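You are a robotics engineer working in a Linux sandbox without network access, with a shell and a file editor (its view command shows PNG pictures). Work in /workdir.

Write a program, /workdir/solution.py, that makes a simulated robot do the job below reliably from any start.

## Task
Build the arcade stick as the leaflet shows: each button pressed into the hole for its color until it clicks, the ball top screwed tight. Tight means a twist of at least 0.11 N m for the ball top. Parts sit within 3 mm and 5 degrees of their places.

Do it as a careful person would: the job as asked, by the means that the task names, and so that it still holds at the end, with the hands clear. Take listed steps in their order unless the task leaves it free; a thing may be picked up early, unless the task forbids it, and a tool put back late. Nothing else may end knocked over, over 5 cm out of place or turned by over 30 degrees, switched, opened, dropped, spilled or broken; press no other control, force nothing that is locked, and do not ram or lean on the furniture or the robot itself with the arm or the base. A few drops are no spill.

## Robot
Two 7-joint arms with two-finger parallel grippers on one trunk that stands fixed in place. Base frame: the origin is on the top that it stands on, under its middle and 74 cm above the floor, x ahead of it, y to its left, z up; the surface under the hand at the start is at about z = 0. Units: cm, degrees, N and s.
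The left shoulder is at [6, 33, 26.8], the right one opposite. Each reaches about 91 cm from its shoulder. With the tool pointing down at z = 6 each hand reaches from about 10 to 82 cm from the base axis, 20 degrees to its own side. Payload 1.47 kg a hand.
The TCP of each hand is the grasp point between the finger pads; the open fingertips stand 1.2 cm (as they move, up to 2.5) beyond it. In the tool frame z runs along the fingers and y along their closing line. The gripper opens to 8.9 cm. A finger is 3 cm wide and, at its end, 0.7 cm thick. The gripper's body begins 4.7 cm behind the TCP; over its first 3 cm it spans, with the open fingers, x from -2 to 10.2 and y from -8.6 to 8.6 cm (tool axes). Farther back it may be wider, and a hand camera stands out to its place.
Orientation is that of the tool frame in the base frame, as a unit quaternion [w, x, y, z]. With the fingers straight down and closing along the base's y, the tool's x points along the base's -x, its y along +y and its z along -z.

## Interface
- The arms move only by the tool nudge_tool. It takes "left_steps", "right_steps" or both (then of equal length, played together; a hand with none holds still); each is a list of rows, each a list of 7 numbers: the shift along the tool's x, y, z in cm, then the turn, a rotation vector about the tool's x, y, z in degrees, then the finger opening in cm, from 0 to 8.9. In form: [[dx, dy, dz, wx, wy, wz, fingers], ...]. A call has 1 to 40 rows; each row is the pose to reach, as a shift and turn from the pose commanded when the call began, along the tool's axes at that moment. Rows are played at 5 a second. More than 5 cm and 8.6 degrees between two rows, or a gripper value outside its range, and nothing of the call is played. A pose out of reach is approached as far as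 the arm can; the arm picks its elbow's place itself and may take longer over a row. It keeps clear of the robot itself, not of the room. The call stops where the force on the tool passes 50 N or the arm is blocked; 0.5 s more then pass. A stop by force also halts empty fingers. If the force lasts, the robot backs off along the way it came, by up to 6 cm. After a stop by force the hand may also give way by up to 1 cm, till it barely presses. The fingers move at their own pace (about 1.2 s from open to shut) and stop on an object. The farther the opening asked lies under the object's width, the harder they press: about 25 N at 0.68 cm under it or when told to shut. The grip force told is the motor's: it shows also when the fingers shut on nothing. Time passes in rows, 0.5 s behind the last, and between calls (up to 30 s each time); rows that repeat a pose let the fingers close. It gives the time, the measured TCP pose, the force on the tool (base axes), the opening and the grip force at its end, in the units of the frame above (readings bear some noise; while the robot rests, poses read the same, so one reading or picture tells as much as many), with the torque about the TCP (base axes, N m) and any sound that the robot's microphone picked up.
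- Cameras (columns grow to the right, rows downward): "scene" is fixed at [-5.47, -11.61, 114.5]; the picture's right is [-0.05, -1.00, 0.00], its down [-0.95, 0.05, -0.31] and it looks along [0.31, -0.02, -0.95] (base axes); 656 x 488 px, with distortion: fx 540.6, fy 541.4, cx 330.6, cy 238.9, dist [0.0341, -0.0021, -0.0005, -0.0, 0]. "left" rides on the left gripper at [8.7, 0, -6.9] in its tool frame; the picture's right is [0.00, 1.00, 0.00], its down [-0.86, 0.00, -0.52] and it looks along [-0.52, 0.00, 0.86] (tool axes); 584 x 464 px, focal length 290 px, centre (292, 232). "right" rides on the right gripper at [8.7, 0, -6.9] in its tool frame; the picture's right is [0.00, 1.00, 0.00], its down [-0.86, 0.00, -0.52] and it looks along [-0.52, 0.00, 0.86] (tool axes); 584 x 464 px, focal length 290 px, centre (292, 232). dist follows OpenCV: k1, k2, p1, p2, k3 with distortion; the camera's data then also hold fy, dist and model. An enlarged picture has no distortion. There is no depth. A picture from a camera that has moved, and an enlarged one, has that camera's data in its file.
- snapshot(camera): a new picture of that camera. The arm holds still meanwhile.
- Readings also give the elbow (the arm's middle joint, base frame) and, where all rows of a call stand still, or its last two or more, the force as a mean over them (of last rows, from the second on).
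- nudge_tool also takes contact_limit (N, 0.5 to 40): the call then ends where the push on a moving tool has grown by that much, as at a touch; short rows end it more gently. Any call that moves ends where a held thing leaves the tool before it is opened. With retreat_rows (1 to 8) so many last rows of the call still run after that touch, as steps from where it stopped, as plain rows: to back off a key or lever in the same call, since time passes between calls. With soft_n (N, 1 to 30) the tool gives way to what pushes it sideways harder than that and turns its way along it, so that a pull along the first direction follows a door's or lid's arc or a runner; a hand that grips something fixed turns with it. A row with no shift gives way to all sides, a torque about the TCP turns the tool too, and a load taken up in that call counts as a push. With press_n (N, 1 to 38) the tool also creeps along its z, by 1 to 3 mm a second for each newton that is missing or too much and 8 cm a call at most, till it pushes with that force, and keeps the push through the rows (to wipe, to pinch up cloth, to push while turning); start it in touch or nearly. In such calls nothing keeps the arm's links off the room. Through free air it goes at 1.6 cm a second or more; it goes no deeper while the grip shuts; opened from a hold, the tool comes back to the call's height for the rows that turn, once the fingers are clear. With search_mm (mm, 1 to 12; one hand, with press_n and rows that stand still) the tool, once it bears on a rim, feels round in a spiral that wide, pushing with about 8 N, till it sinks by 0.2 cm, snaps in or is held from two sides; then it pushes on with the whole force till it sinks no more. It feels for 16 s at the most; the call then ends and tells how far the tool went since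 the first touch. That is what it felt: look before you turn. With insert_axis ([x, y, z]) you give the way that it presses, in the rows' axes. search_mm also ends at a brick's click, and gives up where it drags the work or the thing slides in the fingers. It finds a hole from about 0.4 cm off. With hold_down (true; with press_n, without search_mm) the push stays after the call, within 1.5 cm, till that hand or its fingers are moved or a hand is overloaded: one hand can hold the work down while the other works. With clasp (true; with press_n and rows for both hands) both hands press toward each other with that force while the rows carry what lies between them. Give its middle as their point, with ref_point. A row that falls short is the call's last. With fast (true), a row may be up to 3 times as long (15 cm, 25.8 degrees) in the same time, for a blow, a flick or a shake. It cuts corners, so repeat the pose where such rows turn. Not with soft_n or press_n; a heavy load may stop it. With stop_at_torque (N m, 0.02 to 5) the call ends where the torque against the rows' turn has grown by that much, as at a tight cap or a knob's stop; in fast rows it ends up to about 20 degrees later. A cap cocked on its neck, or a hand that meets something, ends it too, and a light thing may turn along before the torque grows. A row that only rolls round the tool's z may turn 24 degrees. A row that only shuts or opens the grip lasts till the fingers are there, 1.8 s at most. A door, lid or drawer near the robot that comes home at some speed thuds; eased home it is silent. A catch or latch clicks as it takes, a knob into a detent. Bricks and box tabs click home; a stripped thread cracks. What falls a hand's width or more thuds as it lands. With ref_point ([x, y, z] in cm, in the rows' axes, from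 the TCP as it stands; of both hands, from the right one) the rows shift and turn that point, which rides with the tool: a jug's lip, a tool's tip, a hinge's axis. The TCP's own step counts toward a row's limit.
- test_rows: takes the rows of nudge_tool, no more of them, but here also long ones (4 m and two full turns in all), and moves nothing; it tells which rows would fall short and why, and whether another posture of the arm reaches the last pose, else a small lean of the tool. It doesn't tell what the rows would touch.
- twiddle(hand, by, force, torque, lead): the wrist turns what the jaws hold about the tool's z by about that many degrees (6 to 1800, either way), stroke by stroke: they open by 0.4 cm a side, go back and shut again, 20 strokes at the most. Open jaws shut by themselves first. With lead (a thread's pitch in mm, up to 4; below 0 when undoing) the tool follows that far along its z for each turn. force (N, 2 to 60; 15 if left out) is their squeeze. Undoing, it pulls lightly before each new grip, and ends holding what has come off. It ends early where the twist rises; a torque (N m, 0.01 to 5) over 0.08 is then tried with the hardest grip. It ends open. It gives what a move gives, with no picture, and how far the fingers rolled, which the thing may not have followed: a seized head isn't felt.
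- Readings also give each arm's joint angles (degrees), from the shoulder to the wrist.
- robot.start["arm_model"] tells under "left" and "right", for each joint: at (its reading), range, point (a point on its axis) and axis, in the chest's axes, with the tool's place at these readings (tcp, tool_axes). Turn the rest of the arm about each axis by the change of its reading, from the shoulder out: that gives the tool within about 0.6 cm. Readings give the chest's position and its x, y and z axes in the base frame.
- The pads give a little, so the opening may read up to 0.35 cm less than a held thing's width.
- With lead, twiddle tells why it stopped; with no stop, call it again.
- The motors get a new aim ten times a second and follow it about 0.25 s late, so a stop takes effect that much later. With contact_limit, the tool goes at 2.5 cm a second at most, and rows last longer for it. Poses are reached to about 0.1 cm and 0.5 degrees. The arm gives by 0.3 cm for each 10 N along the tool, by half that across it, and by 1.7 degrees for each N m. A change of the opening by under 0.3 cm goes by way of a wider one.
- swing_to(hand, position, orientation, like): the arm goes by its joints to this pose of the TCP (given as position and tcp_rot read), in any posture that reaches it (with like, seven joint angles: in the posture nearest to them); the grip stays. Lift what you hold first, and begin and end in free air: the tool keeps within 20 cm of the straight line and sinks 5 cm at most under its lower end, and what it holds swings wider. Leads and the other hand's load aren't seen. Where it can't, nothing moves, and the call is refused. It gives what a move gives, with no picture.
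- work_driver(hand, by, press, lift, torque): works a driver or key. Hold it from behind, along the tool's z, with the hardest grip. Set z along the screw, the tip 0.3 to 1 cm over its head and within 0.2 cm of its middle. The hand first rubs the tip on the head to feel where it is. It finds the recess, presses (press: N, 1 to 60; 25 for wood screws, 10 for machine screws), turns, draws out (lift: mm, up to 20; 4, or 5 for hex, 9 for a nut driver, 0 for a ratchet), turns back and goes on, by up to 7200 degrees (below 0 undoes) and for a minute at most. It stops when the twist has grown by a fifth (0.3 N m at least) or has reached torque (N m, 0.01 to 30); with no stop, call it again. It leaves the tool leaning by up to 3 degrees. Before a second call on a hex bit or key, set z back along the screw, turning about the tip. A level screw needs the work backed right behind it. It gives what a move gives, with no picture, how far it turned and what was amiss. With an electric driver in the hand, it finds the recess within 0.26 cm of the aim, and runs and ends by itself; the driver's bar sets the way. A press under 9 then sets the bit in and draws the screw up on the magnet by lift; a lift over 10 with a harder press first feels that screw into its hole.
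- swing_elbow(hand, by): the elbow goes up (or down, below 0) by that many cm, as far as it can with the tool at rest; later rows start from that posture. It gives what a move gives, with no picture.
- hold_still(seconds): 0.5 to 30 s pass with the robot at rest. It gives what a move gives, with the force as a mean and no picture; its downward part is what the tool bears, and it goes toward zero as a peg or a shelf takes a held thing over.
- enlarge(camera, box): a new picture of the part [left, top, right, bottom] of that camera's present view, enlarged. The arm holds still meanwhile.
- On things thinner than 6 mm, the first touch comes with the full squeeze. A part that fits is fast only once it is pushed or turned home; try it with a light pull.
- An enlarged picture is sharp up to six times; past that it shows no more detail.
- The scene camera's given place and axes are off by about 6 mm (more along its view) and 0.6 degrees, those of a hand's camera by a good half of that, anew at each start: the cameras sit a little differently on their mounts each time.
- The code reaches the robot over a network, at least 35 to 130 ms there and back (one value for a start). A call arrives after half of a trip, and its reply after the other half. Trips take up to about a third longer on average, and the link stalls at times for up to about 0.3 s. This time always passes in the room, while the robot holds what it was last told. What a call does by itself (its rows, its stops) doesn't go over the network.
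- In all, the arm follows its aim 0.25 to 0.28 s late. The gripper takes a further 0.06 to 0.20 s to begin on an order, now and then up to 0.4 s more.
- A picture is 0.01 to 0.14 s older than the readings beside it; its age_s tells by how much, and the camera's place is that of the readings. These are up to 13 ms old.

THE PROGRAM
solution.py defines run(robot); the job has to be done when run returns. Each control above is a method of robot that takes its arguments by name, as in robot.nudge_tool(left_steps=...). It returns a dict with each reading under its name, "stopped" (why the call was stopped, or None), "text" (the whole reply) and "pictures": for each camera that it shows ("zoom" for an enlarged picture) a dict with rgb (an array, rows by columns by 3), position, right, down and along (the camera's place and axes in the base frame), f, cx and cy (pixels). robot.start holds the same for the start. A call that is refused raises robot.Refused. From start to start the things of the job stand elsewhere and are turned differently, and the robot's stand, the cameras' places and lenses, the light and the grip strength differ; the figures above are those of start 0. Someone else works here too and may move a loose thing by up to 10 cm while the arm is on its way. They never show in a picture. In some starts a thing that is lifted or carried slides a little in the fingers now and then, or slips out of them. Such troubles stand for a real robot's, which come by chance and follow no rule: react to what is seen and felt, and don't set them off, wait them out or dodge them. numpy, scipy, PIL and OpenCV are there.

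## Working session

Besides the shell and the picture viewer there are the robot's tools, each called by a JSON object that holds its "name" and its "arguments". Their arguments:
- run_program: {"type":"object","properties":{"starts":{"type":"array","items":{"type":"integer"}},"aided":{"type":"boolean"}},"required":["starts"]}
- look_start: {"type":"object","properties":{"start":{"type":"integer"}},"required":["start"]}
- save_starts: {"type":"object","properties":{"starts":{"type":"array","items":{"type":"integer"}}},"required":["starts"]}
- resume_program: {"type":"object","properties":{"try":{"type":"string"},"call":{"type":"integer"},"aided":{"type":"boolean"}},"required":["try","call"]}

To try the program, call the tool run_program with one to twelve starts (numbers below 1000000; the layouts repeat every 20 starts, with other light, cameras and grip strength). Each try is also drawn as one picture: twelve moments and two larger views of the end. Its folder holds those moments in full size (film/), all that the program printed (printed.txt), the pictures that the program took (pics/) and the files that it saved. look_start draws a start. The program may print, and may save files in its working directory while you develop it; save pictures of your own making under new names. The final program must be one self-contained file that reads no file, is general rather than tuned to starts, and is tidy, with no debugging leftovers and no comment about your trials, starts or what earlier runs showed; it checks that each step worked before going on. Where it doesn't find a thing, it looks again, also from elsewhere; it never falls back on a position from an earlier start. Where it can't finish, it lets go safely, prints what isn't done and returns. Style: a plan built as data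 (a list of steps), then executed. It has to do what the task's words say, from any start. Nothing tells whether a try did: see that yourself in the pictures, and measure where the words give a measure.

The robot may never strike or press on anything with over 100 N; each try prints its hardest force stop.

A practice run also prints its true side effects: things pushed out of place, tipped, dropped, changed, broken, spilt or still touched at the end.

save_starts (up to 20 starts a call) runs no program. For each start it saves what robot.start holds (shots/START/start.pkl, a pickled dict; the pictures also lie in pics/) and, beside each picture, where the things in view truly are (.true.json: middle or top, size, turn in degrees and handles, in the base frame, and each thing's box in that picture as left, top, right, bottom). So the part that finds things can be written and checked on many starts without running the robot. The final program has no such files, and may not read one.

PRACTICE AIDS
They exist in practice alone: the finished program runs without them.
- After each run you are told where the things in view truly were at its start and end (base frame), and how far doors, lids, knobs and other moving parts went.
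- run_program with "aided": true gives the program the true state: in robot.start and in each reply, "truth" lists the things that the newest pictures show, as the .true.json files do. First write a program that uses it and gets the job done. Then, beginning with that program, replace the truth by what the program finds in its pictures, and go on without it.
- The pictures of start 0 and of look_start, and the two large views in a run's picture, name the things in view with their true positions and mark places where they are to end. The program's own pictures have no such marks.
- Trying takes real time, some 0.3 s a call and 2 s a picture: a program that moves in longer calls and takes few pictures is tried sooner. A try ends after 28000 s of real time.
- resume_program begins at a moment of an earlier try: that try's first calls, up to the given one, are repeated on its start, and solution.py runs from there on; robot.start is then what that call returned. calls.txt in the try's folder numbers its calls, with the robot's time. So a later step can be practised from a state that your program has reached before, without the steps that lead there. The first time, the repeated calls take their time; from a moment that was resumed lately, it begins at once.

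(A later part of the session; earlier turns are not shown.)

```bash
cd /workdir && ls && wc -l src/*.py dev/hooks.py && cat dev/build.sh && cat src/a_head.py src/b_kin.py
```

```text
dev
log.txt
pics
runs
shots
solution.py
src
start0
survey.py
survey.txt
   88 src/a_head.py
  129 src/b_kin.py
  179 src/c_robot.py
   49 src/d_colour.py
  176 src/e_edges.py
   87 src/f_kit.py
  160 src/g_parts.py
  169 src/h_room.py
  245 src/i_plan.py
  499 src/j_job.py
   35 dev/hooks.py
 1816 total
cd /workdir; cat src/*.py dev/hooks.py "$@" > solution.py; python3 -m pyflakes solution.py 2>/dev/null | grep -v -e redefinition; python3 -c "import solution"
"""Builds the arcade stick as its leaflet shows. Units: cm, degrees, N, s."""
import contextlib
import heapq
import itertools
import statistics
from dataclasses import dataclass, field, replace
from functools import cached_property, lru_cache
from typing import Callable

import cv2
import numpy as np
from scipy import ndimage
from scipy.spatial.transform import Rotation

UP = np.array([0.0, 0.0, 1.0])
SIDES = ("left", "right")


class Trouble(Exception):
    """A step did not work out; the text says how."""


class Moved(Trouble):
    """The case has left its place."""


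class Slipped(Trouble):
    """A part has left the fingers."""


class Unreachable(Trouble):
    """Neither hand can take a pose that would serve."""


class Missing(Trouble):
    """A part is nowhere to be seen."""


# ---------------------------------------------------------------- geometry

def unit(v):
    v = np.asarray(v, float)
    return v / np.maximum(np.linalg.norm(v, axis=-1, keepdims=True), 1e-9)


def turn(rotvec):
    return Rotation.from_rotvec(rotvec, degrees=True).as_matrix()


def rotvec(matrix):
    return Rotation.from_matrix(matrix).as_rotvec(degrees=True)


def angle(a, b):
    return float(np.degrees(np.arccos(np.clip(unit(a) @ unit(b), -1, 1))))


def bearing(v):
    return float(np.degrees(np.arctan2(v[1], v[0])))


def heading(yaw):
    return np.array([np.cos(np.radians(yaw)), np.sin(np.radians(yaw)), 0.0])


def tool_axes(yaw, lean=0.0):
    """Fingers down with the camera towards yaw; a positive lean lifts the camera's side."""
    return turn(UP * yaw) @ turn([0, -lean, 0]) @ np.diag([1.0, -1.0, -1.0])


def across(axis):
    """Two directions square to an axis and to each other."""
    first = unit(np.cross(axis, UP if abs(axis[2]) < 0.9 else [0, 1, 0]))
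    return first, np.cross(axis, first)


def circle(centre, axis, radius, count):
    """Points of a circle, and its tangents there."""
    (first, second), phase = across(axis), np.arange(count)[:, None] * 2 * np.pi / count
    outward = np.cos(phase) * first + np.sin(phase) * second
    return centre + radius * outward, np.cross(axis, outward)


def chain(a, b, radius, spacing=1.0):
    """Balls (x, y, z, radius) along a line."""
    count = int(np.ceil(np.linalg.norm(np.subtract(b, a)) / (spacing * radius))) + 1
    return np.c_[np.linspace(a, b, count), np.full(count, radius)]


# ---------------------------------------------------------------- the robot's shape

CAMERA_AT = np.array([8.7, 0.0, -6.9])
CAMERA_ALONG = unit([-0.5162, 0.0, 0.8564])
FULL_OPEN = 8.9

# Link, two ends and radius, from the shoulder of the right arm with all joints at zero.
LINK_SHAPES = [
    (0, (0, 0, -24), (0, 0, -12), 4.7), (1, (0, 0, -8), (0, 0, 0), 4.9),
    (2, (0, 7, 0), (0, 7, 7), 5.0), (2, (0, 4, 11), (0, 0, 18), 4.6),
    (3, (0, 0, 22), (5.25, -1, 29.3), 4.6), (4, (5.25, -7, 29.3), (-1, -6, 37), 4.4),
    (4, (-2, -3, 41), (-2.5, 0, 45), 4.0), (5, (-2.5, 0, 48), (-2.5, 0, 52), 3.9),
    (5, (-2.5, -3, 55), (-2.5, -6, 59), 3.0), (5, (-2.5, -6.5, 61), (-2.5, -6.5, 63.5), 3.4),
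    (6, (-2.5, -1, 63.5), (-10.1, 0, 63.5), 4.3), (6, (-10.1, 0, 66), (-10.1, 0, 70), 4.0)]
TRUNK = np.vstack([chain((0, 0, 0), (0, 0, 4), 5.6), chain((-10, 0, 10.5), (5.5, 0, 10.5), 3.0, 0.7),
                   chain((0, 0, 11), (-19, 0, 72), 2.2, 1.5)])


def fingertip(gap):
    """How far the fingertips stand beyond the TCP at this opening."""
    return float(np.sqrt(5.5 ** 2 - (gap / 2 - 0.9) ** 2) - 3.0)


@lru_cache
def hand_balls(gap):
    """The gripper with its camera as balls in the tool frame."""
    tip, half = fingertip(gap), gap / 2
    balls = [chain((9.0, 0, -7.0), (9.0, 0, -7.5), 1.9), chain((7.5, 0, -9), (4, 0, -13), 1.0),
             chain((0, 0, -15), (0, 0, -17), 4.4)]
    for s in (-1, 1):
        for x in (-1.15, -0.4, 0.4, 1.15):
            balls.append(chain((x, s * (half + 0.35), tip - 0.35), (x, s * (half + 0.35), tip - 1.0), 0.38, 2))
        for x in (-0.8, 0.8):
            balls.append(chain((x, s * (half + 0.7), tip - 1.7), (x, s * (half + 0.8), tip - 4.5), 0.75, 1.4))
        knuckle = (0, s * (5.0 + 0.22 * gap), -8.3 + 0.22 * gap)
        balls.append(chain((0, s * (half + 1.4), tip - 5.5), knuckle, 1.6))
        balls.append(chain((0, s * 2.3, -8.3), (0, s * 1.6, -12), 3.3))
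        balls.append(chain((-4.4, s * 0.75, -9.2), (-4.4, s * 0.75, -11.0), 1.5, 2))
    return np.vstack(balls)


def ball_gaps(a, b):
    """The least distance between two sets of balls, for each of a batch."""
    squares = (a[..., :3] ** 2).sum(-1)[..., :, None] + (b[..., :3] ** 2).sum(-1)[..., None, :]
    apart = np.sqrt(np.maximum(squares - 2 * a[..., :3] @ np.swapaxes(b[..., :3], -1, -2), 0))
    return (apart - a[..., :, None, 3] - b[..., None, :, 3]).min((-2, -1))


def placed(balls, position, axes):
    """Balls of the tool frame, carried to a batch of tool poses."""
    centres = balls[:, :3] @ np.swapaxes(axes, -1, -2) + position[..., None, :]
    return np.concatenate([centres, np.broadcast_to(balls[:, 3:], centres.shape[:-1] + (1,))], -1)


class Arm:
    """Kinematics of one arm, for batches of postures."""

    def __init__(self, start, side):
        model, chest = start["arm_model"][side], np.array(start["chest position"])
        self.mirror = -1 if side == "left" else 1
        self.limits = np.array(model["range"])
        self.axis, self.point = unit(model["axis"]), np.array(model["point"]) + chest
        rot, shift = (a[0] for a in self.links(-np.array([model["at"]])))
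        self.axis = np.einsum("kij,kj->ki", rot[:7], self.axis)
        self.point = np.einsum("kij,kj->ki", rot[:7], self.point) + shift[:7]
        self.tcp = rot[7] @ (np.array(model["tcp"]) + chest) + shift[7]
        self.tool = rot[7] @ np.array(model["tool_axes"]).T
        self.shoulder = self.point[0]
        shapes = [(link, chain(a, b, radius)) for link, a, b, radius in LINK_SHAPES]
        self.link_of = np.concatenate([np.full(len(balls), link) for link, balls in shapes])
        self.balls = np.vstack([balls for _, balls in shapes]) * [1, self.mirror, 1, 1] + [*self.shoulder, 0]

    def links(self, q):
        rot, shift = np.tile(np.eye(3), (len(q), 8, 1, 1)), np.zeros((len(q), 8, 3))
        for k in range(7):
            rot[:, k + 1] = rot[:, k] @ turn(q[:, k, None] * self.axis[k])
            shift[:, k + 1] = shift[:, k] + (rot[:, k] - rot[:, k + 1]) @ self.point[k]
        return rot, shift

    def poses(self, q):
        rot, shift = self.links(q)
        return rot[:, 7] @ self.tcp + shift[:, 7], rot[:, 7] @ self.tool

    def body(self, q):
        rot, shift = self.links(q)
        centres = np.einsum("nkij,kj->nki", rot[:, self.link_of], self.balls[:, :3]) + shift[:, self.link_of]
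        return np.concatenate([centres, np.broadcast_to(self.balls[:, 3:], centres.shape[:2] + (1,))], -1)

    def seeds(self, position, axes, swivel):
        """Elbow-up postures close to the given tool poses."""
        wrist = position - 24.7 * axes[:, :, 2] - self.shoulder
        towards = np.arctan2(wrist[:, 1], wrist[:, 0])
        out, up = np.maximum(np.hypot(wrist[:, 0], wrist[:, 1]) - 7.6, 8), wrist[:, 2]
        reach = np.clip(np.hypot(out, up), 15, 63)
        q2 = 80 - np.degrees(np.arctan2(up, out) + np.arccos((reach ** 2 - 346) / (59.6 * reach)))
        q4 = 203 - np.degrees(np.arccos((2120 - reach ** 2) / 2092))
        camera = np.arctan2(axes[:, 1, 0], axes[:, 0, 0])
        zero = np.zeros(len(position))
        return np.c_[self.mirror * np.degrees(towards), q2, zero + swivel, q4, zero, 180 - q2 - q4,
                     self.mirror * np.degrees(towards - camera)]

    def solve(self, position, axes, q):
        """Postures for tool poses, with the third joint kept as in q; and whether each is good."""
        q, free = np.array(q, float), [0, 1, 3, 4, 5, 6]
        for _ in range(14):
            rot, shift = self.links(q)
            tcp = rot[:, 7] @ self.tcp + shift[:, 7]
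            twist = np.radians(rotvec(axes @ np.swapaxes(rot[:, 7] @ self.tool, 1, 2)))
            error = np.c_[position - tcp, 20 * twist]
            if np.abs(error).max() < 1e-3:
                break
            axis = np.einsum("nkij,kj->nki", rot[:, free], self.axis[free])
            point = np.einsum("nkij,kj->nki", rot[:, free], self.point[free]) + shift[:, free]
            jac = np.concatenate([np.cross(axis, tcp[:, None] - point), 20 * axis], -1)
            step = np.linalg.solve(jac @ np.swapaxes(jac, 1, 2) + 0.5 * np.eye(6), jac @ error[..., None])[..., 0]
            q[:, free] += np.degrees(step / np.maximum(1, np.abs(step).max(1, keepdims=True) / 0.5))
        q[:, [0, 4, 6]] = (q[:, [0, 4, 6]] + 180) % 360 - 180
        within = ((q > self.limits[:, 0] + 3) & (q < self.limits[:, 1] - 3)).all(1)
        return q, within & (np.linalg.norm(error, axis=1) < 0.1)

    def self_clearance(self, q, hand):
        """The room between the arm's far end, the arm's root and the trunk."""
        body, gripper = self.body(q), placed(hand[hand[:, 3] > 0.5], *self.poses(q))
        far = np.concatenate([body[:, self.link_of >= 5], gripper], 1)
        return np.minimum.reduce([ball_gaps(far, body[:, self.link_of <= 2]),
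                                  ball_gaps(gripper, body[:, np.isin(self.link_of, (3, 4))]),
                                  ball_gaps(np.concatenate([body[:, self.link_of >= 2], gripper], 1), TRUNK)])
```

```bash
cd /workdir && cat src/c_robot.py src/d_colour.py src/e_edges.py
```

```text
# ---------------------------------------------------------------- pictures and hands

@dataclass
class Camera:
    """How a hand's camera differs from its data: a shift and turn on its mount, and a colour cast."""
    mount: np.ndarray = field(default_factory=lambda: np.zeros(6))
    cast: np.ndarray = field(default_factory=lambda: np.zeros(3))


class View:
    """A picture with its camera's place; `blind` is the robot as balls."""

    def __init__(self, picture, camera, blind):
        given = Rotation.from_matrix(np.column_stack([picture[k] for k in ("right", "down", "along")])).as_matrix()
        self.picture, self.camera, self.blind, mount = picture, camera, blind, camera.mount
        self.position, self.axes = picture["position"] + given @ mount[:3], given @ turn(mount[3:])
        self.f, self.centre = picture["f"], np.array([picture["cx"], picture["cy"]]) - 0.5
        self.size = np.array(picture["rgb"].shape[1::-1])

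    def renewed(self, blind=None):
        return View(self.picture, self.camera, self.blind if blind is None else blind)

    def project(self, points):
        local = (np.asarray(points) - self.position) @ self.axes
        return self.centre + self.f * local[..., :2] / np.maximum(local[..., 2:], 0.1)

    def ray(self, pixels):
        flat = (np.asarray(pixels, float) - self.centre) / self.f
        return unit(np.concatenate([flat, np.ones(flat.shape[:-1] + (1,))], -1) @ self.axes.T)

    def on_level(self, pixels, z):
        ray = self.ray(pixels)
        return self.position + ray * (z - self.position[2]) / np.minimum(ray[..., 2:], -0.05)

    def scale(self, point):
        """Pixels per cm at this point."""
        return self.f / max((point - self.position) @ self.axes[:, 2], 1.0)

    def inside(self, pixels, margin=0):
        return ((pixels >= margin) & (pixels <= self.size - 1 - margin)).all(-1)

    def shows(self, points, margin=0):
        """Which points lie in the picture and not behind the robot."""
        pixels = self.project(points)
        return self.inside(pixels, margin) & (self.pick(self.open_view, pixels) > 0)

    def pick(self, image, pixels):
        cell = np.clip(np.rint(pixels), 0, self.size - 1).astype(int)
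        return image[cell[..., 1], cell[..., 0]]

    @cached_property
    def open_view(self):
        mask = np.ones(self.size[::-1], np.uint8)
        for *centre, radius in self.blind * [1, 1, 1, 1.1] + [0, 0, 0, 0.2]:
            towards, far = unit(centre - self.position), np.linalg.norm(centre - self.position)
            if far > radius and towards @ self.axes[:, 2] > 0.2:
                rim = self.project(circle(centre, towards, radius * far / np.sqrt(far ** 2 - radius ** 2), 16)[0])
                cv2.fillConvexPoly(mask, np.clip(rim, -9999, 9999).astype(np.int32), 0)
        return mask

    @cached_property
    def light(self):
        return (self.picture["rgb"].astype(np.float32) / 255) ** 2.2

    @cached_property
    def logs(self):
        smooth = cv2.GaussianBlur(self.picture["rgb"].astype(np.float32), (0, 0), 0.8)
        return np.log(smooth + 10) - self.camera.cast.astype(np.float32)

    @cached_property
    def colours(self):
        return colour_map(self.logs)

    def share(self, colour):
        return (self.colours == COLOURS.index(colour)).astype(np.float32)


class Hand:
    """One arm with its gripper and camera."""

    def __init__(self, robot, side):
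        self.robot, self.side, self.arm = robot, side, Arm(robot.start, side)
        self.other, self.load, self.camera, self.clicked = None, None, Camera(), False
        self.read(robot.start)
        self.position, self.axes = self.pose
        self.asked = min(self.gap, FULL_OPEN)

    def read(self, reply):
        w, *xyz = reply[f"{self.side}_tcp_rot"]
        self.pose = np.array(reply[f"{self.side}_position"]), Rotation.from_quat([*xyz, w]).as_matrix()
        self.q, self.gap = np.array(reply[f"{self.side}_joint angles"]), reply[f"{self.side}_finger_gap"]
        self.force = np.array(reply[f"{self.side}_contact_force"])

    def call(self, control, **arguments):
        reply = getattr(self.robot, control)(**arguments)
        self.read(reply)
        self.other.read(reply)
        self.clicked |= any(sound in str(reply.get("heard")) for sound in ("snap", "click"))
        if reply["stopped"] or control != "nudge_tool" or "press_n" in arguments:
            self.position, self.axes = self.pose
        if self.load and not self.grips(self.load.kind):
            self.load = None
            raise Slipped("it slipped out of the fingers")
        return reply

    def grips(self, kind):
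        return abs(self.gap - kind.width) < 0.45 and self.gap > self.asked + 0.25

    def shape(self, q=None):
        """The whole arm as balls."""
        q = (self.q if q is None else q)[None]
        return np.vstack([self.arm.body(q)[0], placed(hand_balls(round(self.gap, 1)), *self.arm.poses(q))[0]])

    def rows(self, position, axes, step):
        shift, twist = (position - self.position) @ self.axes, rotvec(self.axes.T @ axes)
        count = int(np.clip(np.ceil(max(np.linalg.norm(shift) / step, np.linalg.norm(twist) / 6)), 1, 38))
        return [[*(shift * k / count).tolist(), *(twist * k / count).tolist(), float(self.asked)]
                for k in range(1, count + 1)]

    def can_slide(self, position):
        rows = self.rows(position, self.axes, 1.5)
        return "fall short" not in self.robot.test_rows(**{f"{self.side}_steps": rows})["text"]

    def slide(self, position, step=1.5, axes=None, **options):
        """Moves the tool along a straight line; gives why it stopped early, or None."""
        axes = self.axes if axes is None else axes
        rows = self.rows(position, axes, step)
        self.position, self.axes = np.array(position), axes
        return self.call("nudge_tool", **{f"{self.side}_steps": rows + rows[-1:]}, **options)["stopped"]

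    def fingers(self, gap):
        self.asked = float(np.clip(gap, 0, FULL_OPEN))
        self.slide(self.position)

    def twiddle(self, by, lead, **options):
        """Turns what is between the fingers; gives why it stopped early, or None."""
        reply = self.call("twiddle", hand=self.side, by=by, force=15, lead=lead, **options)
        note("  twiddle", reply["stopped"], self.pose[0], reply.get("fingers rolled"), reply.get("heard"), self.gap)
        self.asked = self.gap
        return reply["stopped"]

    def swing(self, q):
        """Goes to a posture by the joints; tells whether the robot found a way."""
        position, axes = (a[0] for a in self.arm.poses(q[None]))
        *xyz, w = Rotation.from_matrix(axes).as_quat().tolist()
        try:
            stopped = self.call("swing_to", hand=self.side, position=position.tolist(), orientation=[w, *xyz],
                                like=q.tolist())["stopped"]
        except self.robot.Refused:
            return False
        if stopped:
            raise Trouble(f"the {self.side} arm was stopped: {stopped}")
        self.position, self.axes = position, axes
        return True

    def settle(self, position, axes):
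        """A small, exact move."""
        q, good = self.arm.solve(position[None], axes[None], self.q[None])
        if not (good[0] and self.swing(q[0])):
            self.slide(position, axes=axes)

    def held(self):
        """The part in the fingers, in the base frame."""
        return replace(self.load, frame=Frame(*self.pose).carry(self.load.frame))

    def look(self):
        held = [np.r_[self.held().frame.origin, 2.0]] if self.load else []
        blind = np.vstack([self.shape(), self.other.shape(), TRUNK, *held])
        return View(self.robot.snapshot(camera=self.side)["pictures"][self.side], self.camera, blind)

    def look_closer(self, view, point, radius):
        """An enlarged picture of a ball of this radius around a point of the present view."""
        half = min(max(radius * view.scale(point) / view.size[1], 1 / 12), 0.5) * view.size
        middle = np.clip(view.project(point) + 0.5, half, view.size - half)
        box = np.rint(np.r_[middle - half, middle + half]).astype(int).tolist()
        nearer = np.linalg.norm(view.blind[:, :3] - view.position, axis=1) < np.linalg.norm(point - view.position)
        return View(self.robot.enlarge(camera=self.side, box=box)["pictures"]["zoom"], self.camera, view.blind[nearer])


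# ---------------------------------------------------------------- colours

HUES = {"teal": -176, "green": 146, "yellow": 80, "orange": 40, "red": -2, "pink": -28, "purple": -60, "blue": -128}
COLOURS = [*HUES, "white", "wood", "dark", "dull"]
WHITE_POINT, WOOD_TINT = np.array([0.04, 0.07]), np.array([0.15, 0.24])


def tint(logs):
    """Colour without brightness, as a vector from white."""
    return logs[..., :2] - logs[..., 1:] - WHITE_POINT


def hue_gaps(tints, names):
    hue = np.degrees(np.arctan2(tints[..., 1], tints[..., 0]))
    return np.abs((hue[..., None] - np.array([HUES[name] for name in names]) + 180) % 360 - 180)


def colour_of(shade, kind):
    """Which of the colours that this kind of part comes in the tint is, or None."""
    names = [name for name in HUES if kind in KINDS.get(name, ())]
    if np.linalg.norm(shade) < 0.27 or not names:
        return "white" if kind in KINDS["white"] and np.linalg.norm(shade) < 0.33 else None
    gaps = hue_gaps(shade, names)
    return names[gaps.argmin()] if gaps.min() < 35 else None


def colour_map(logs):
    """For each pixel, its colour's place in COLOURS."""
    tints, bright = tint(logs), logs.max(-1)
    strength = np.linalg.norm(tints, axis=-1)
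    along = tints @ unit(WOOD_TINT)
    aside = np.abs(tints @ unit(WOOD_TINT[::-1] * [1, -1]))
    wood = (along > 0.13) & (along < 0.58) & (aside < 0.13) & (bright > 4.2)
    level = np.median(bright[wood]) if wood.mean() > 0.03 else 5.3
    rules = [(wood, COLOURS.index("wood")), ((strength > 0.38) & (bright > 3.8), hue_gaps(tints, HUES).argmin(-1)),
             ((strength < 0.16) & (logs.min(-1) > level - 0.35), COLOURS.index("white")),
             (bright < level - 0.45, COLOURS.index("dark"))]
    return np.select(*zip(*rules), COLOURS.index("dull")).astype(np.uint8)


def balance(camera, views):
    """Sets a camera's colour cast by the wood in its views."""
    logs = np.vstack([view.logs[view.open_view > 0] for view in views])
    tints, wood = tint(logs[logs.max(1) > 4.4]), WOOD_TINT
    for _ in range(3):
        wood = np.median(tints[np.linalg.norm(tints - wood, axis=1) < 0.17], 0)
    camera.cast = camera.cast + [wood[0] - WOOD_TINT[0], 0, WOOD_TINT[1] - wood[1]]


# ---------------------------------------------------------------- fitting outlines to pictures

CELL = 0.3
GRID = np.stack(np.meshgrid(np.arange(-6, 78, CELL), np.arange(-84, 84, CELL), indexing="ij"), -1)


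@dataclass
class Frame:
    """The place and turn of a thing."""
    origin: np.ndarray
    axes: np.ndarray

    def out(self, points):
        return np.asarray(points) @ self.axes.T + self.origin

    def into(self, points):
        return (np.asarray(points) - self.origin) @ self.axes

    def carry(self, inner):
        return Frame(self.out(inner.origin), self.axes @ inner.axes)

    def hold(self, outer):
        return Frame(self.into(outer.origin), self.axes.T @ outer.axes)

    def moved(self, step):
        return Frame(self.origin + step[:3], turn(step[3:]) @ self.axes)

    def step_to(self, other):
        return np.r_[other.origin - self.origin, rotvec(other.axes @ self.axes.T)]


def polyline(corners, spacing):
    """Points along straight lines, and their tangents."""
    points, tangents = [], []
    for a, b in zip(np.array(corners, float), np.array(corners[1:], float)):
        count = max(int(np.linalg.norm(b - a) / spacing), 1)
        points.append(a + (b - a) * (np.arange(count)[:, None] + 0.5) / count)
        tangents.append(np.tile(unit(b - a), (count, 1)))
    return np.vstack(points), np.vstack(tangents)


def rectangle(half_x, half_y, z, spacing):
    return polyline([(a * half_x, b * half_y, z) for a, b in ((1, 1), (-1, 1), (-1, -1), (1, -1), (1, 1))], spacing)


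def joined(outlines):
    return tuple(np.vstack(part) for part in zip(*outlines))


def edge_field(logs, faint):
    """Edges as vectors of doubled direction, about 1 long where they are much stronger than faint."""
    gx, gy = (cv2.Sobel(logs, cv2.CV_32F, *order) / 8 for order in ((1, 0), (0, 1)))
    doubled = np.stack([(gx * gx - gy * gy).sum(-1), 2 * (gx * gy).sum(-1)], -1)
    return doubled / (np.linalg.norm(doubled, axis=-1, keepdims=True) + faint ** 2)


def doubled(normals):
    return np.stack([normals[..., 0] ** 2 - normals[..., 1] ** 2, 2 * normals[..., 0] * normals[..., 1]], -1)


def from_above(views, z, image_of, then=lambda flat: flat):
    """The mean of the views' images, laid on GRID at the height z."""
    total, count = 0.0, 0.0
    points = np.dstack([GRID, np.full(GRID.shape[:2], z)])
    for view in views:
        flat = then(cv2.remap(image_of(view), view.project(points).astype(np.float32), None, cv2.INTER_LINEAR))
        seen = view.shows(points, 3)[..., None]
        total, count = total + flat.reshape(*GRID.shape[:2], -1) * seen, count + seen
    return (total / (count + 0.3)).astype(np.float32)


def best_places(layers, stencil, yaws, count):
    """Where a stencil fits maps of GRID best. stencil(axes) gives points and their weights on each layer."""
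    best, best_yaw = np.full(GRID.shape[:2], -np.inf), np.zeros(GRID.shape[:2])
    for yaw in yaws:
        points, weights = stencil(turn(UP * yaw))
        cells = np.rint(points[:, :2] / CELL).astype(int)
        half = np.abs(cells).max()
        kernel = np.zeros((2 * half + 1, 2 * half + 1, layers.shape[2]), np.float32)
        np.add.at(kernel, tuple((cells + half).T), weights / len(points))
        score = sum(cv2.filter2D(layers[..., k], -1, kernel[..., k], borderType=cv2.BORDER_CONSTANT)
                    for k in range(layers.shape[2]))
        best_yaw[score > best] = yaw
        best = np.maximum(best, score)
    peaks = np.argwhere(best == ndimage.maximum_filter(best, int(8 / CELL)))
    peaks = sorted(map(tuple, peaks), key=lambda cell: -best[cell])[:count]
    return [(Frame(np.r_[GRID[cell], 0], turn(UP * best_yaw[cell])), best[cell]) for cell in peaks]


def outline_places(views, outline, faint, yaws, count):
    """Where a level outline fits the edges in the views best."""
    points, tangents = outline
    layers = from_above(views, points[0, 2], lambda view: view.logs, lambda flat: edge_field(flat, faint))
    return best_places(cv2.GaussianBlur(layers, (0, 0), 0.7),
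                       lambda axes: (points @ axes.T, doubled(tangents @ axes.T * [1, -1, 0])), yaws, count)


def edge_normals(view, points, tangents):
    pixels = view.project(points)
    return pixels, unit((view.project(points + 0.01 * tangents) - pixels)[:, ::-1] * [1, -1])


def best_shifts(view, outline_of, frames, roam):
    """Each frame, shifted across the view by up to roam (cm) to where its outline meets most edges, with its score."""
    scale = view.scale(frames[0].origin)
    shrink = min(18 / scale, 1.0)
    small = cv2.resize(view.logs, None, fx=shrink, fy=shrink, interpolation=cv2.INTER_AREA)
    pad = int(roam * scale * shrink) + 1
    edges = np.pad(cv2.GaussianBlur(edge_field(small, 0.05), (0, 0), 1.0), ((pad, pad), (pad, pad), (0, 0)))
    windows = np.lib.stride_tricks.sliding_window_view(edges, (2 * pad + 1, 2 * pad + 1), (0, 1))
    found = []
    for frame in frames:
        pixels, normals = edge_normals(view, *outline_of(view, frame))
        inside = view.inside(pixels, 2 / shrink)
        columns, rows = np.rint((pixels[inside] + 0.5) * shrink - 0.5).astype(int).T
        score = np.tensordot(doubled(normals[inside]).astype(np.float32), windows[rows, columns], 2)
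        row, column = np.unravel_index(score.argmax(), score.shape)
        shift = view.axes[:, :2] @ [column - pad, row - pad] / (shrink * scale)
        found.append((score.max() / (len(pixels) + 20), frame.moved(np.r_[shift, 0, 0, 0])))
    return sorted(found, key=lambda item: -item[0])


def edges_near(view, points, tangents, reach):
    """Seeks an edge within reach (pixels) of each point. Gives the points, their pixels per cm towards it,
    the edge's offset in pixels (nan if there is none)."""
    seen = view.shows(points, reach + 3)
    points, tangents = points[seen], tangents[seen]
    pixels, normals = edge_normals(view, points, tangents)
    steps = np.arange(-reach - 1.5, reach + 1.6, 0.5)
    probes = (pixels[:, None] + steps[:, None] * normals[:, None]).astype(np.float32)
    if not len(points):
        return points, points, np.zeros(0)
    sideways = (normals[:, None, ::-1] * [1, -1]).astype(np.float32)
    profile = sum(cv2.remap(view.light, probes + k * sideways, None, cv2.INTER_CUBIC) for k in (-1, 0, 1)) / 3
    slope = 2 * ndimage.gaussian_filter1d(profile, 1.5, axis=1, order=1, mode="nearest")
    strength = np.linalg.norm(slope / (profile.mean(1, keepdims=True) + 0.01), axis=-1)[:, 2:-2]
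    before, middle, after, steps = strength[:, :-2], strength[:, 1:-1], strength[:, 2:], steps[3:-3]
    peaks = np.sqrt(middle) * ((middle >= before) & (middle > after) & (middle > 0.04))
    best = np.arange(len(points)), (peaks * np.exp(-0.5 * (steps / (0.8 * reach)) ** 2)).argmax(1)
    fine = 0.25 * (before - after)[best] / np.minimum((before - 2 * middle + after)[best], -1e-9)
    gain = np.stack([((view.project(points + 0.01 * e) - pixels) * normals).sum(1) for e in np.eye(3)], 1) / 0.01
    return points, gain, np.where(peaks[best] > 0, steps[best[1]] + fine, np.nan)


def motion_rows(points, gain, pivot):
    """How the offsets of edges change with a shift, and a turn about the pivot."""
    return np.c_[gain, np.radians(np.cross(points - pivot, gain))]


def robust_step(rows, offsets, noise, slack, away):
    """The step that best explains the offsets, drawn back by `away` as firmly as the slack asks."""
    rows, offsets = rows[np.isfinite(offsets)], offsets[np.isfinite(offsets)]
    step, firm = np.zeros(rows.shape[1]), 1 / np.asarray(slack, float) ** 2
    for widen in (4, 3, 2, 1.5, 1, 1):
        weight = 1 / ((widen * noise) ** 2 + (offsets - rows @ step) ** 2) / 9
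        step = np.linalg.solve(rows.T * weight @ rows + np.diag(firm), rows.T * weight @ offsets - firm * away)
    return step


def fit_frame(views, outline_of, frame, slack, reaches, along=np.eye(3)):
    """Moves a frame till outline_of(view, frame) lies on edges; gives it and the share of points that do.
    The slack tells how far it may shift along, and turn about, each of the axes `along`."""
    prior, basis = frame, np.kron(np.eye(2), along)
    for reach in reaches:
        points, gain, offsets = (np.concatenate(part) for part in
                                 zip(*[edges_near(view, *outline_of(view, frame), reach) for view in views]))
        rows = motion_rows(points, gain, frame.origin) @ basis
        step = robust_step(rows, offsets, 0.15 * reach, slack, prior.step_to(frame) @ basis)
        frame = frame.moved(basis @ step)
    return frame, np.sum(np.abs(offsets - rows @ step) < 0.35 * reach) / max(len(offsets), 40)


def rigid(outline):
    return lambda view, frame: (frame.out(outline[0]), outline[1] @ frame.axes.T)
```

```bash
cd /workdir && cat src/f_kit.py
```

```text
# ---------------------------------------------------------------- the kit

PANEL, BOARD = 5.6, 0.9
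CASE_HALF = np.array([9.5, 14.0])
HOLES = np.array([(u, v, PANEL) for row in ([6.7] * 4, [0.4, 1.7, 1.7, 1.1], [-3.8, -2.5, -2.5, -3.1])
                  for u, v in zip(row, [0.6, -3.3, -7.2, -11.1])])
HOLE_RADII = [1.2] * 4 + [1.5] * 8
SHAFT, SHAFT_TOP = np.array([-1.2, 8.5, PANEL]), 9.3
BOARD_OUTLINE = rectangle(10, 10, BOARD, 0.4)
PAGE_HALF, PAGE_HEIGHT, PAGE_UP, LEAFLET_DEPTH = 21.0, 29.7, unit([1, 0, 3 ** 0.5]), 19.3
ON_TABLE = [9, 9, 1e-3, 1e-3, 1e-3, 20]
MOUNT_SLACK, POSE_NOISE = [0.3, 0.3, 0.4, 0.35, 0.35, 0.35], np.array([0.04, 0.04, 0.04, 0.08, 0.08, 0.08])


def on_page(right, up):
    """A point of the page in the leaflet's frame, whose origin lies under the middle of the lower edge."""
    return np.multiply.outer(right, [0, -1, 0]) + np.multiply.outer(up, PAGE_UP) + 0.6 * UP


def case_outline(filled=()):
    return joined([rectangle(*CASE_HALF, PANEL, 0.6)] +
                  [circle(HOLES[k], UP, HOLE_RADII[k], 32) for k in range(len(HOLES)) if k not in filled])


def find_case(views, filled=()):
    outline = case_outline(filled)
    fits = [fit_frame(views, rigid(outline), frame, ON_TABLE, (4, 3, 2.5))
            for frame, _ in outline_places(views, outline, 0.06, range(0, 360, 2), 3)]
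    return max(fits, key=lambda fit: fit[1])


def find_leaflet(views):
    """Finds the leaflet by its lower edge: white paper behind it, bare wood before and beside it."""
    layers = from_above(views, 0, lambda view: view.share("wood") - view.share("white"))
    wood = polyline([(1.5, 21.7, 0), (-0.6, 21.7, 0), (-0.6, -21.7, 0), (1.5, -21.7, 0)], 0.3)[0]
    paper = polyline([(1.5, 20.3, 0), (0.6, 20.3, 0), (0.6, -20.3, 0), (1.5, -20.3, 0)], 0.3)[0]
    points, weights = np.vstack([wood, paper]), np.r_[np.ones(len(wood)), -np.ones(len(paper))][:, None]
    page = polyline(on_page(PAGE_HALF * np.array([-1, 1, 1, -1, -1]), PAGE_HEIGHT * np.array([0, 0, 1, 1, 0])), 0.7)
    (frame, score), = best_places(layers, lambda axes: (points @ axes.T, weights), range(-60, 61, 1), 1)
    return fit_frame(views, rigid(page), frame, ON_TABLE, (6, 4, 2.5))[0], score


def calibrate(views, case):
    """Fits the cameras' mounts and the case's place together; gives the case and the views that agree with it."""
    cameras = list({id(view.camera): view.camera for view in views}.values())
    outline, used = rigid(case_outline()), []
    firm = np.diag(np.r_[ON_TABLE, MOUNT_SLACK * len(cameras)] ** -2.0)
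    pull = -firm @ np.concatenate([np.zeros(6)] + [camera.mount for camera in cameras])
    for view in (view.renewed() for view in views):
        seen, share = fit_frame([view], outline, best_shifts(view, outline, [case], 1.5)[0][1], [1] * 6, (5, 4, 3, 2, 2))
        points, gain, _ = edges_near(view, *outline(view, seen), 2)
        if share > 0.85 and len(points) > 150:
            by_case = motion_rows(points, gain, case.origin)
            by_mount = -motion_rows(points, gain, view.position) @ np.kron(np.eye(2), view.axes)
            rows = np.hstack([by_case] + [by_mount * (camera is view.camera) for camera in cameras])
            weighted = np.linalg.solve(np.eye(len(rows)) + by_mount * POSE_NOISE ** 2 @ by_mount.T, rows).T
            firm, pull = firm + weighted @ rows, pull + weighted @ by_case @ case.step_to(seen)
            used.append(view)
    step = np.linalg.solve(firm, pull)
    for camera, change in zip(cameras, step[6:].reshape(-1, 6)):
        camera.mount = camera.mount + change
    return case.moved(step[:6]), used


def read_leaflet(view, leaflet):
    """The colour for each hole, from the page's picture of the case from above; None if it is not legible."""
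    pitch = 0.05
    right, up = np.meshgrid(np.arange(-PAGE_HALF, PAGE_HALF, pitch), np.arange(PAGE_HEIGHT, 0, -pitch))
    points = leaflet.out(on_page(right, up))
    page = cv2.remap(view.logs, view.project(points).astype(np.float32), None, cv2.INTER_LINEAR)
    seen = view.shows(points) & ((view.position - leaflet.origin) @ leaflet.axes @ np.cross(PAGE_UP, [0, 1, 0]) > 10)
    if not seen.any():
        return None
    paper = np.percentile(page[seen], 80, axis=0)
    dark = seen & (page.mean(-1) < paper.mean() - 0.7)
    for contour in cv2.findContours(dark.astype(np.uint8), cv2.RETR_EXTERNAL, cv2.CHAIN_APPROX_NONE)[0]:
        left, top, wide, high = cv2.boundingRect(contour)
        if wide * pitch > 6 and cv2.contourArea(contour) > 0.85 * wide * high \
                and abs(wide / high - CASE_HALF[1] / CASE_HALF[0]) < 0.15:
            cells = np.rint([top, left] + (1 - HOLES[:, :2] / CASE_HALF) / 2 * [high, wide]).astype(int)
            colours = [colour_of(tint(page[r - 2:r + 3, c - 2:c + 3]).mean((0, 1)), hole_kind(hole))
                       for hole, (r, c) in enumerate(cells)]
            if all(colours):
                return colours
    return None
```

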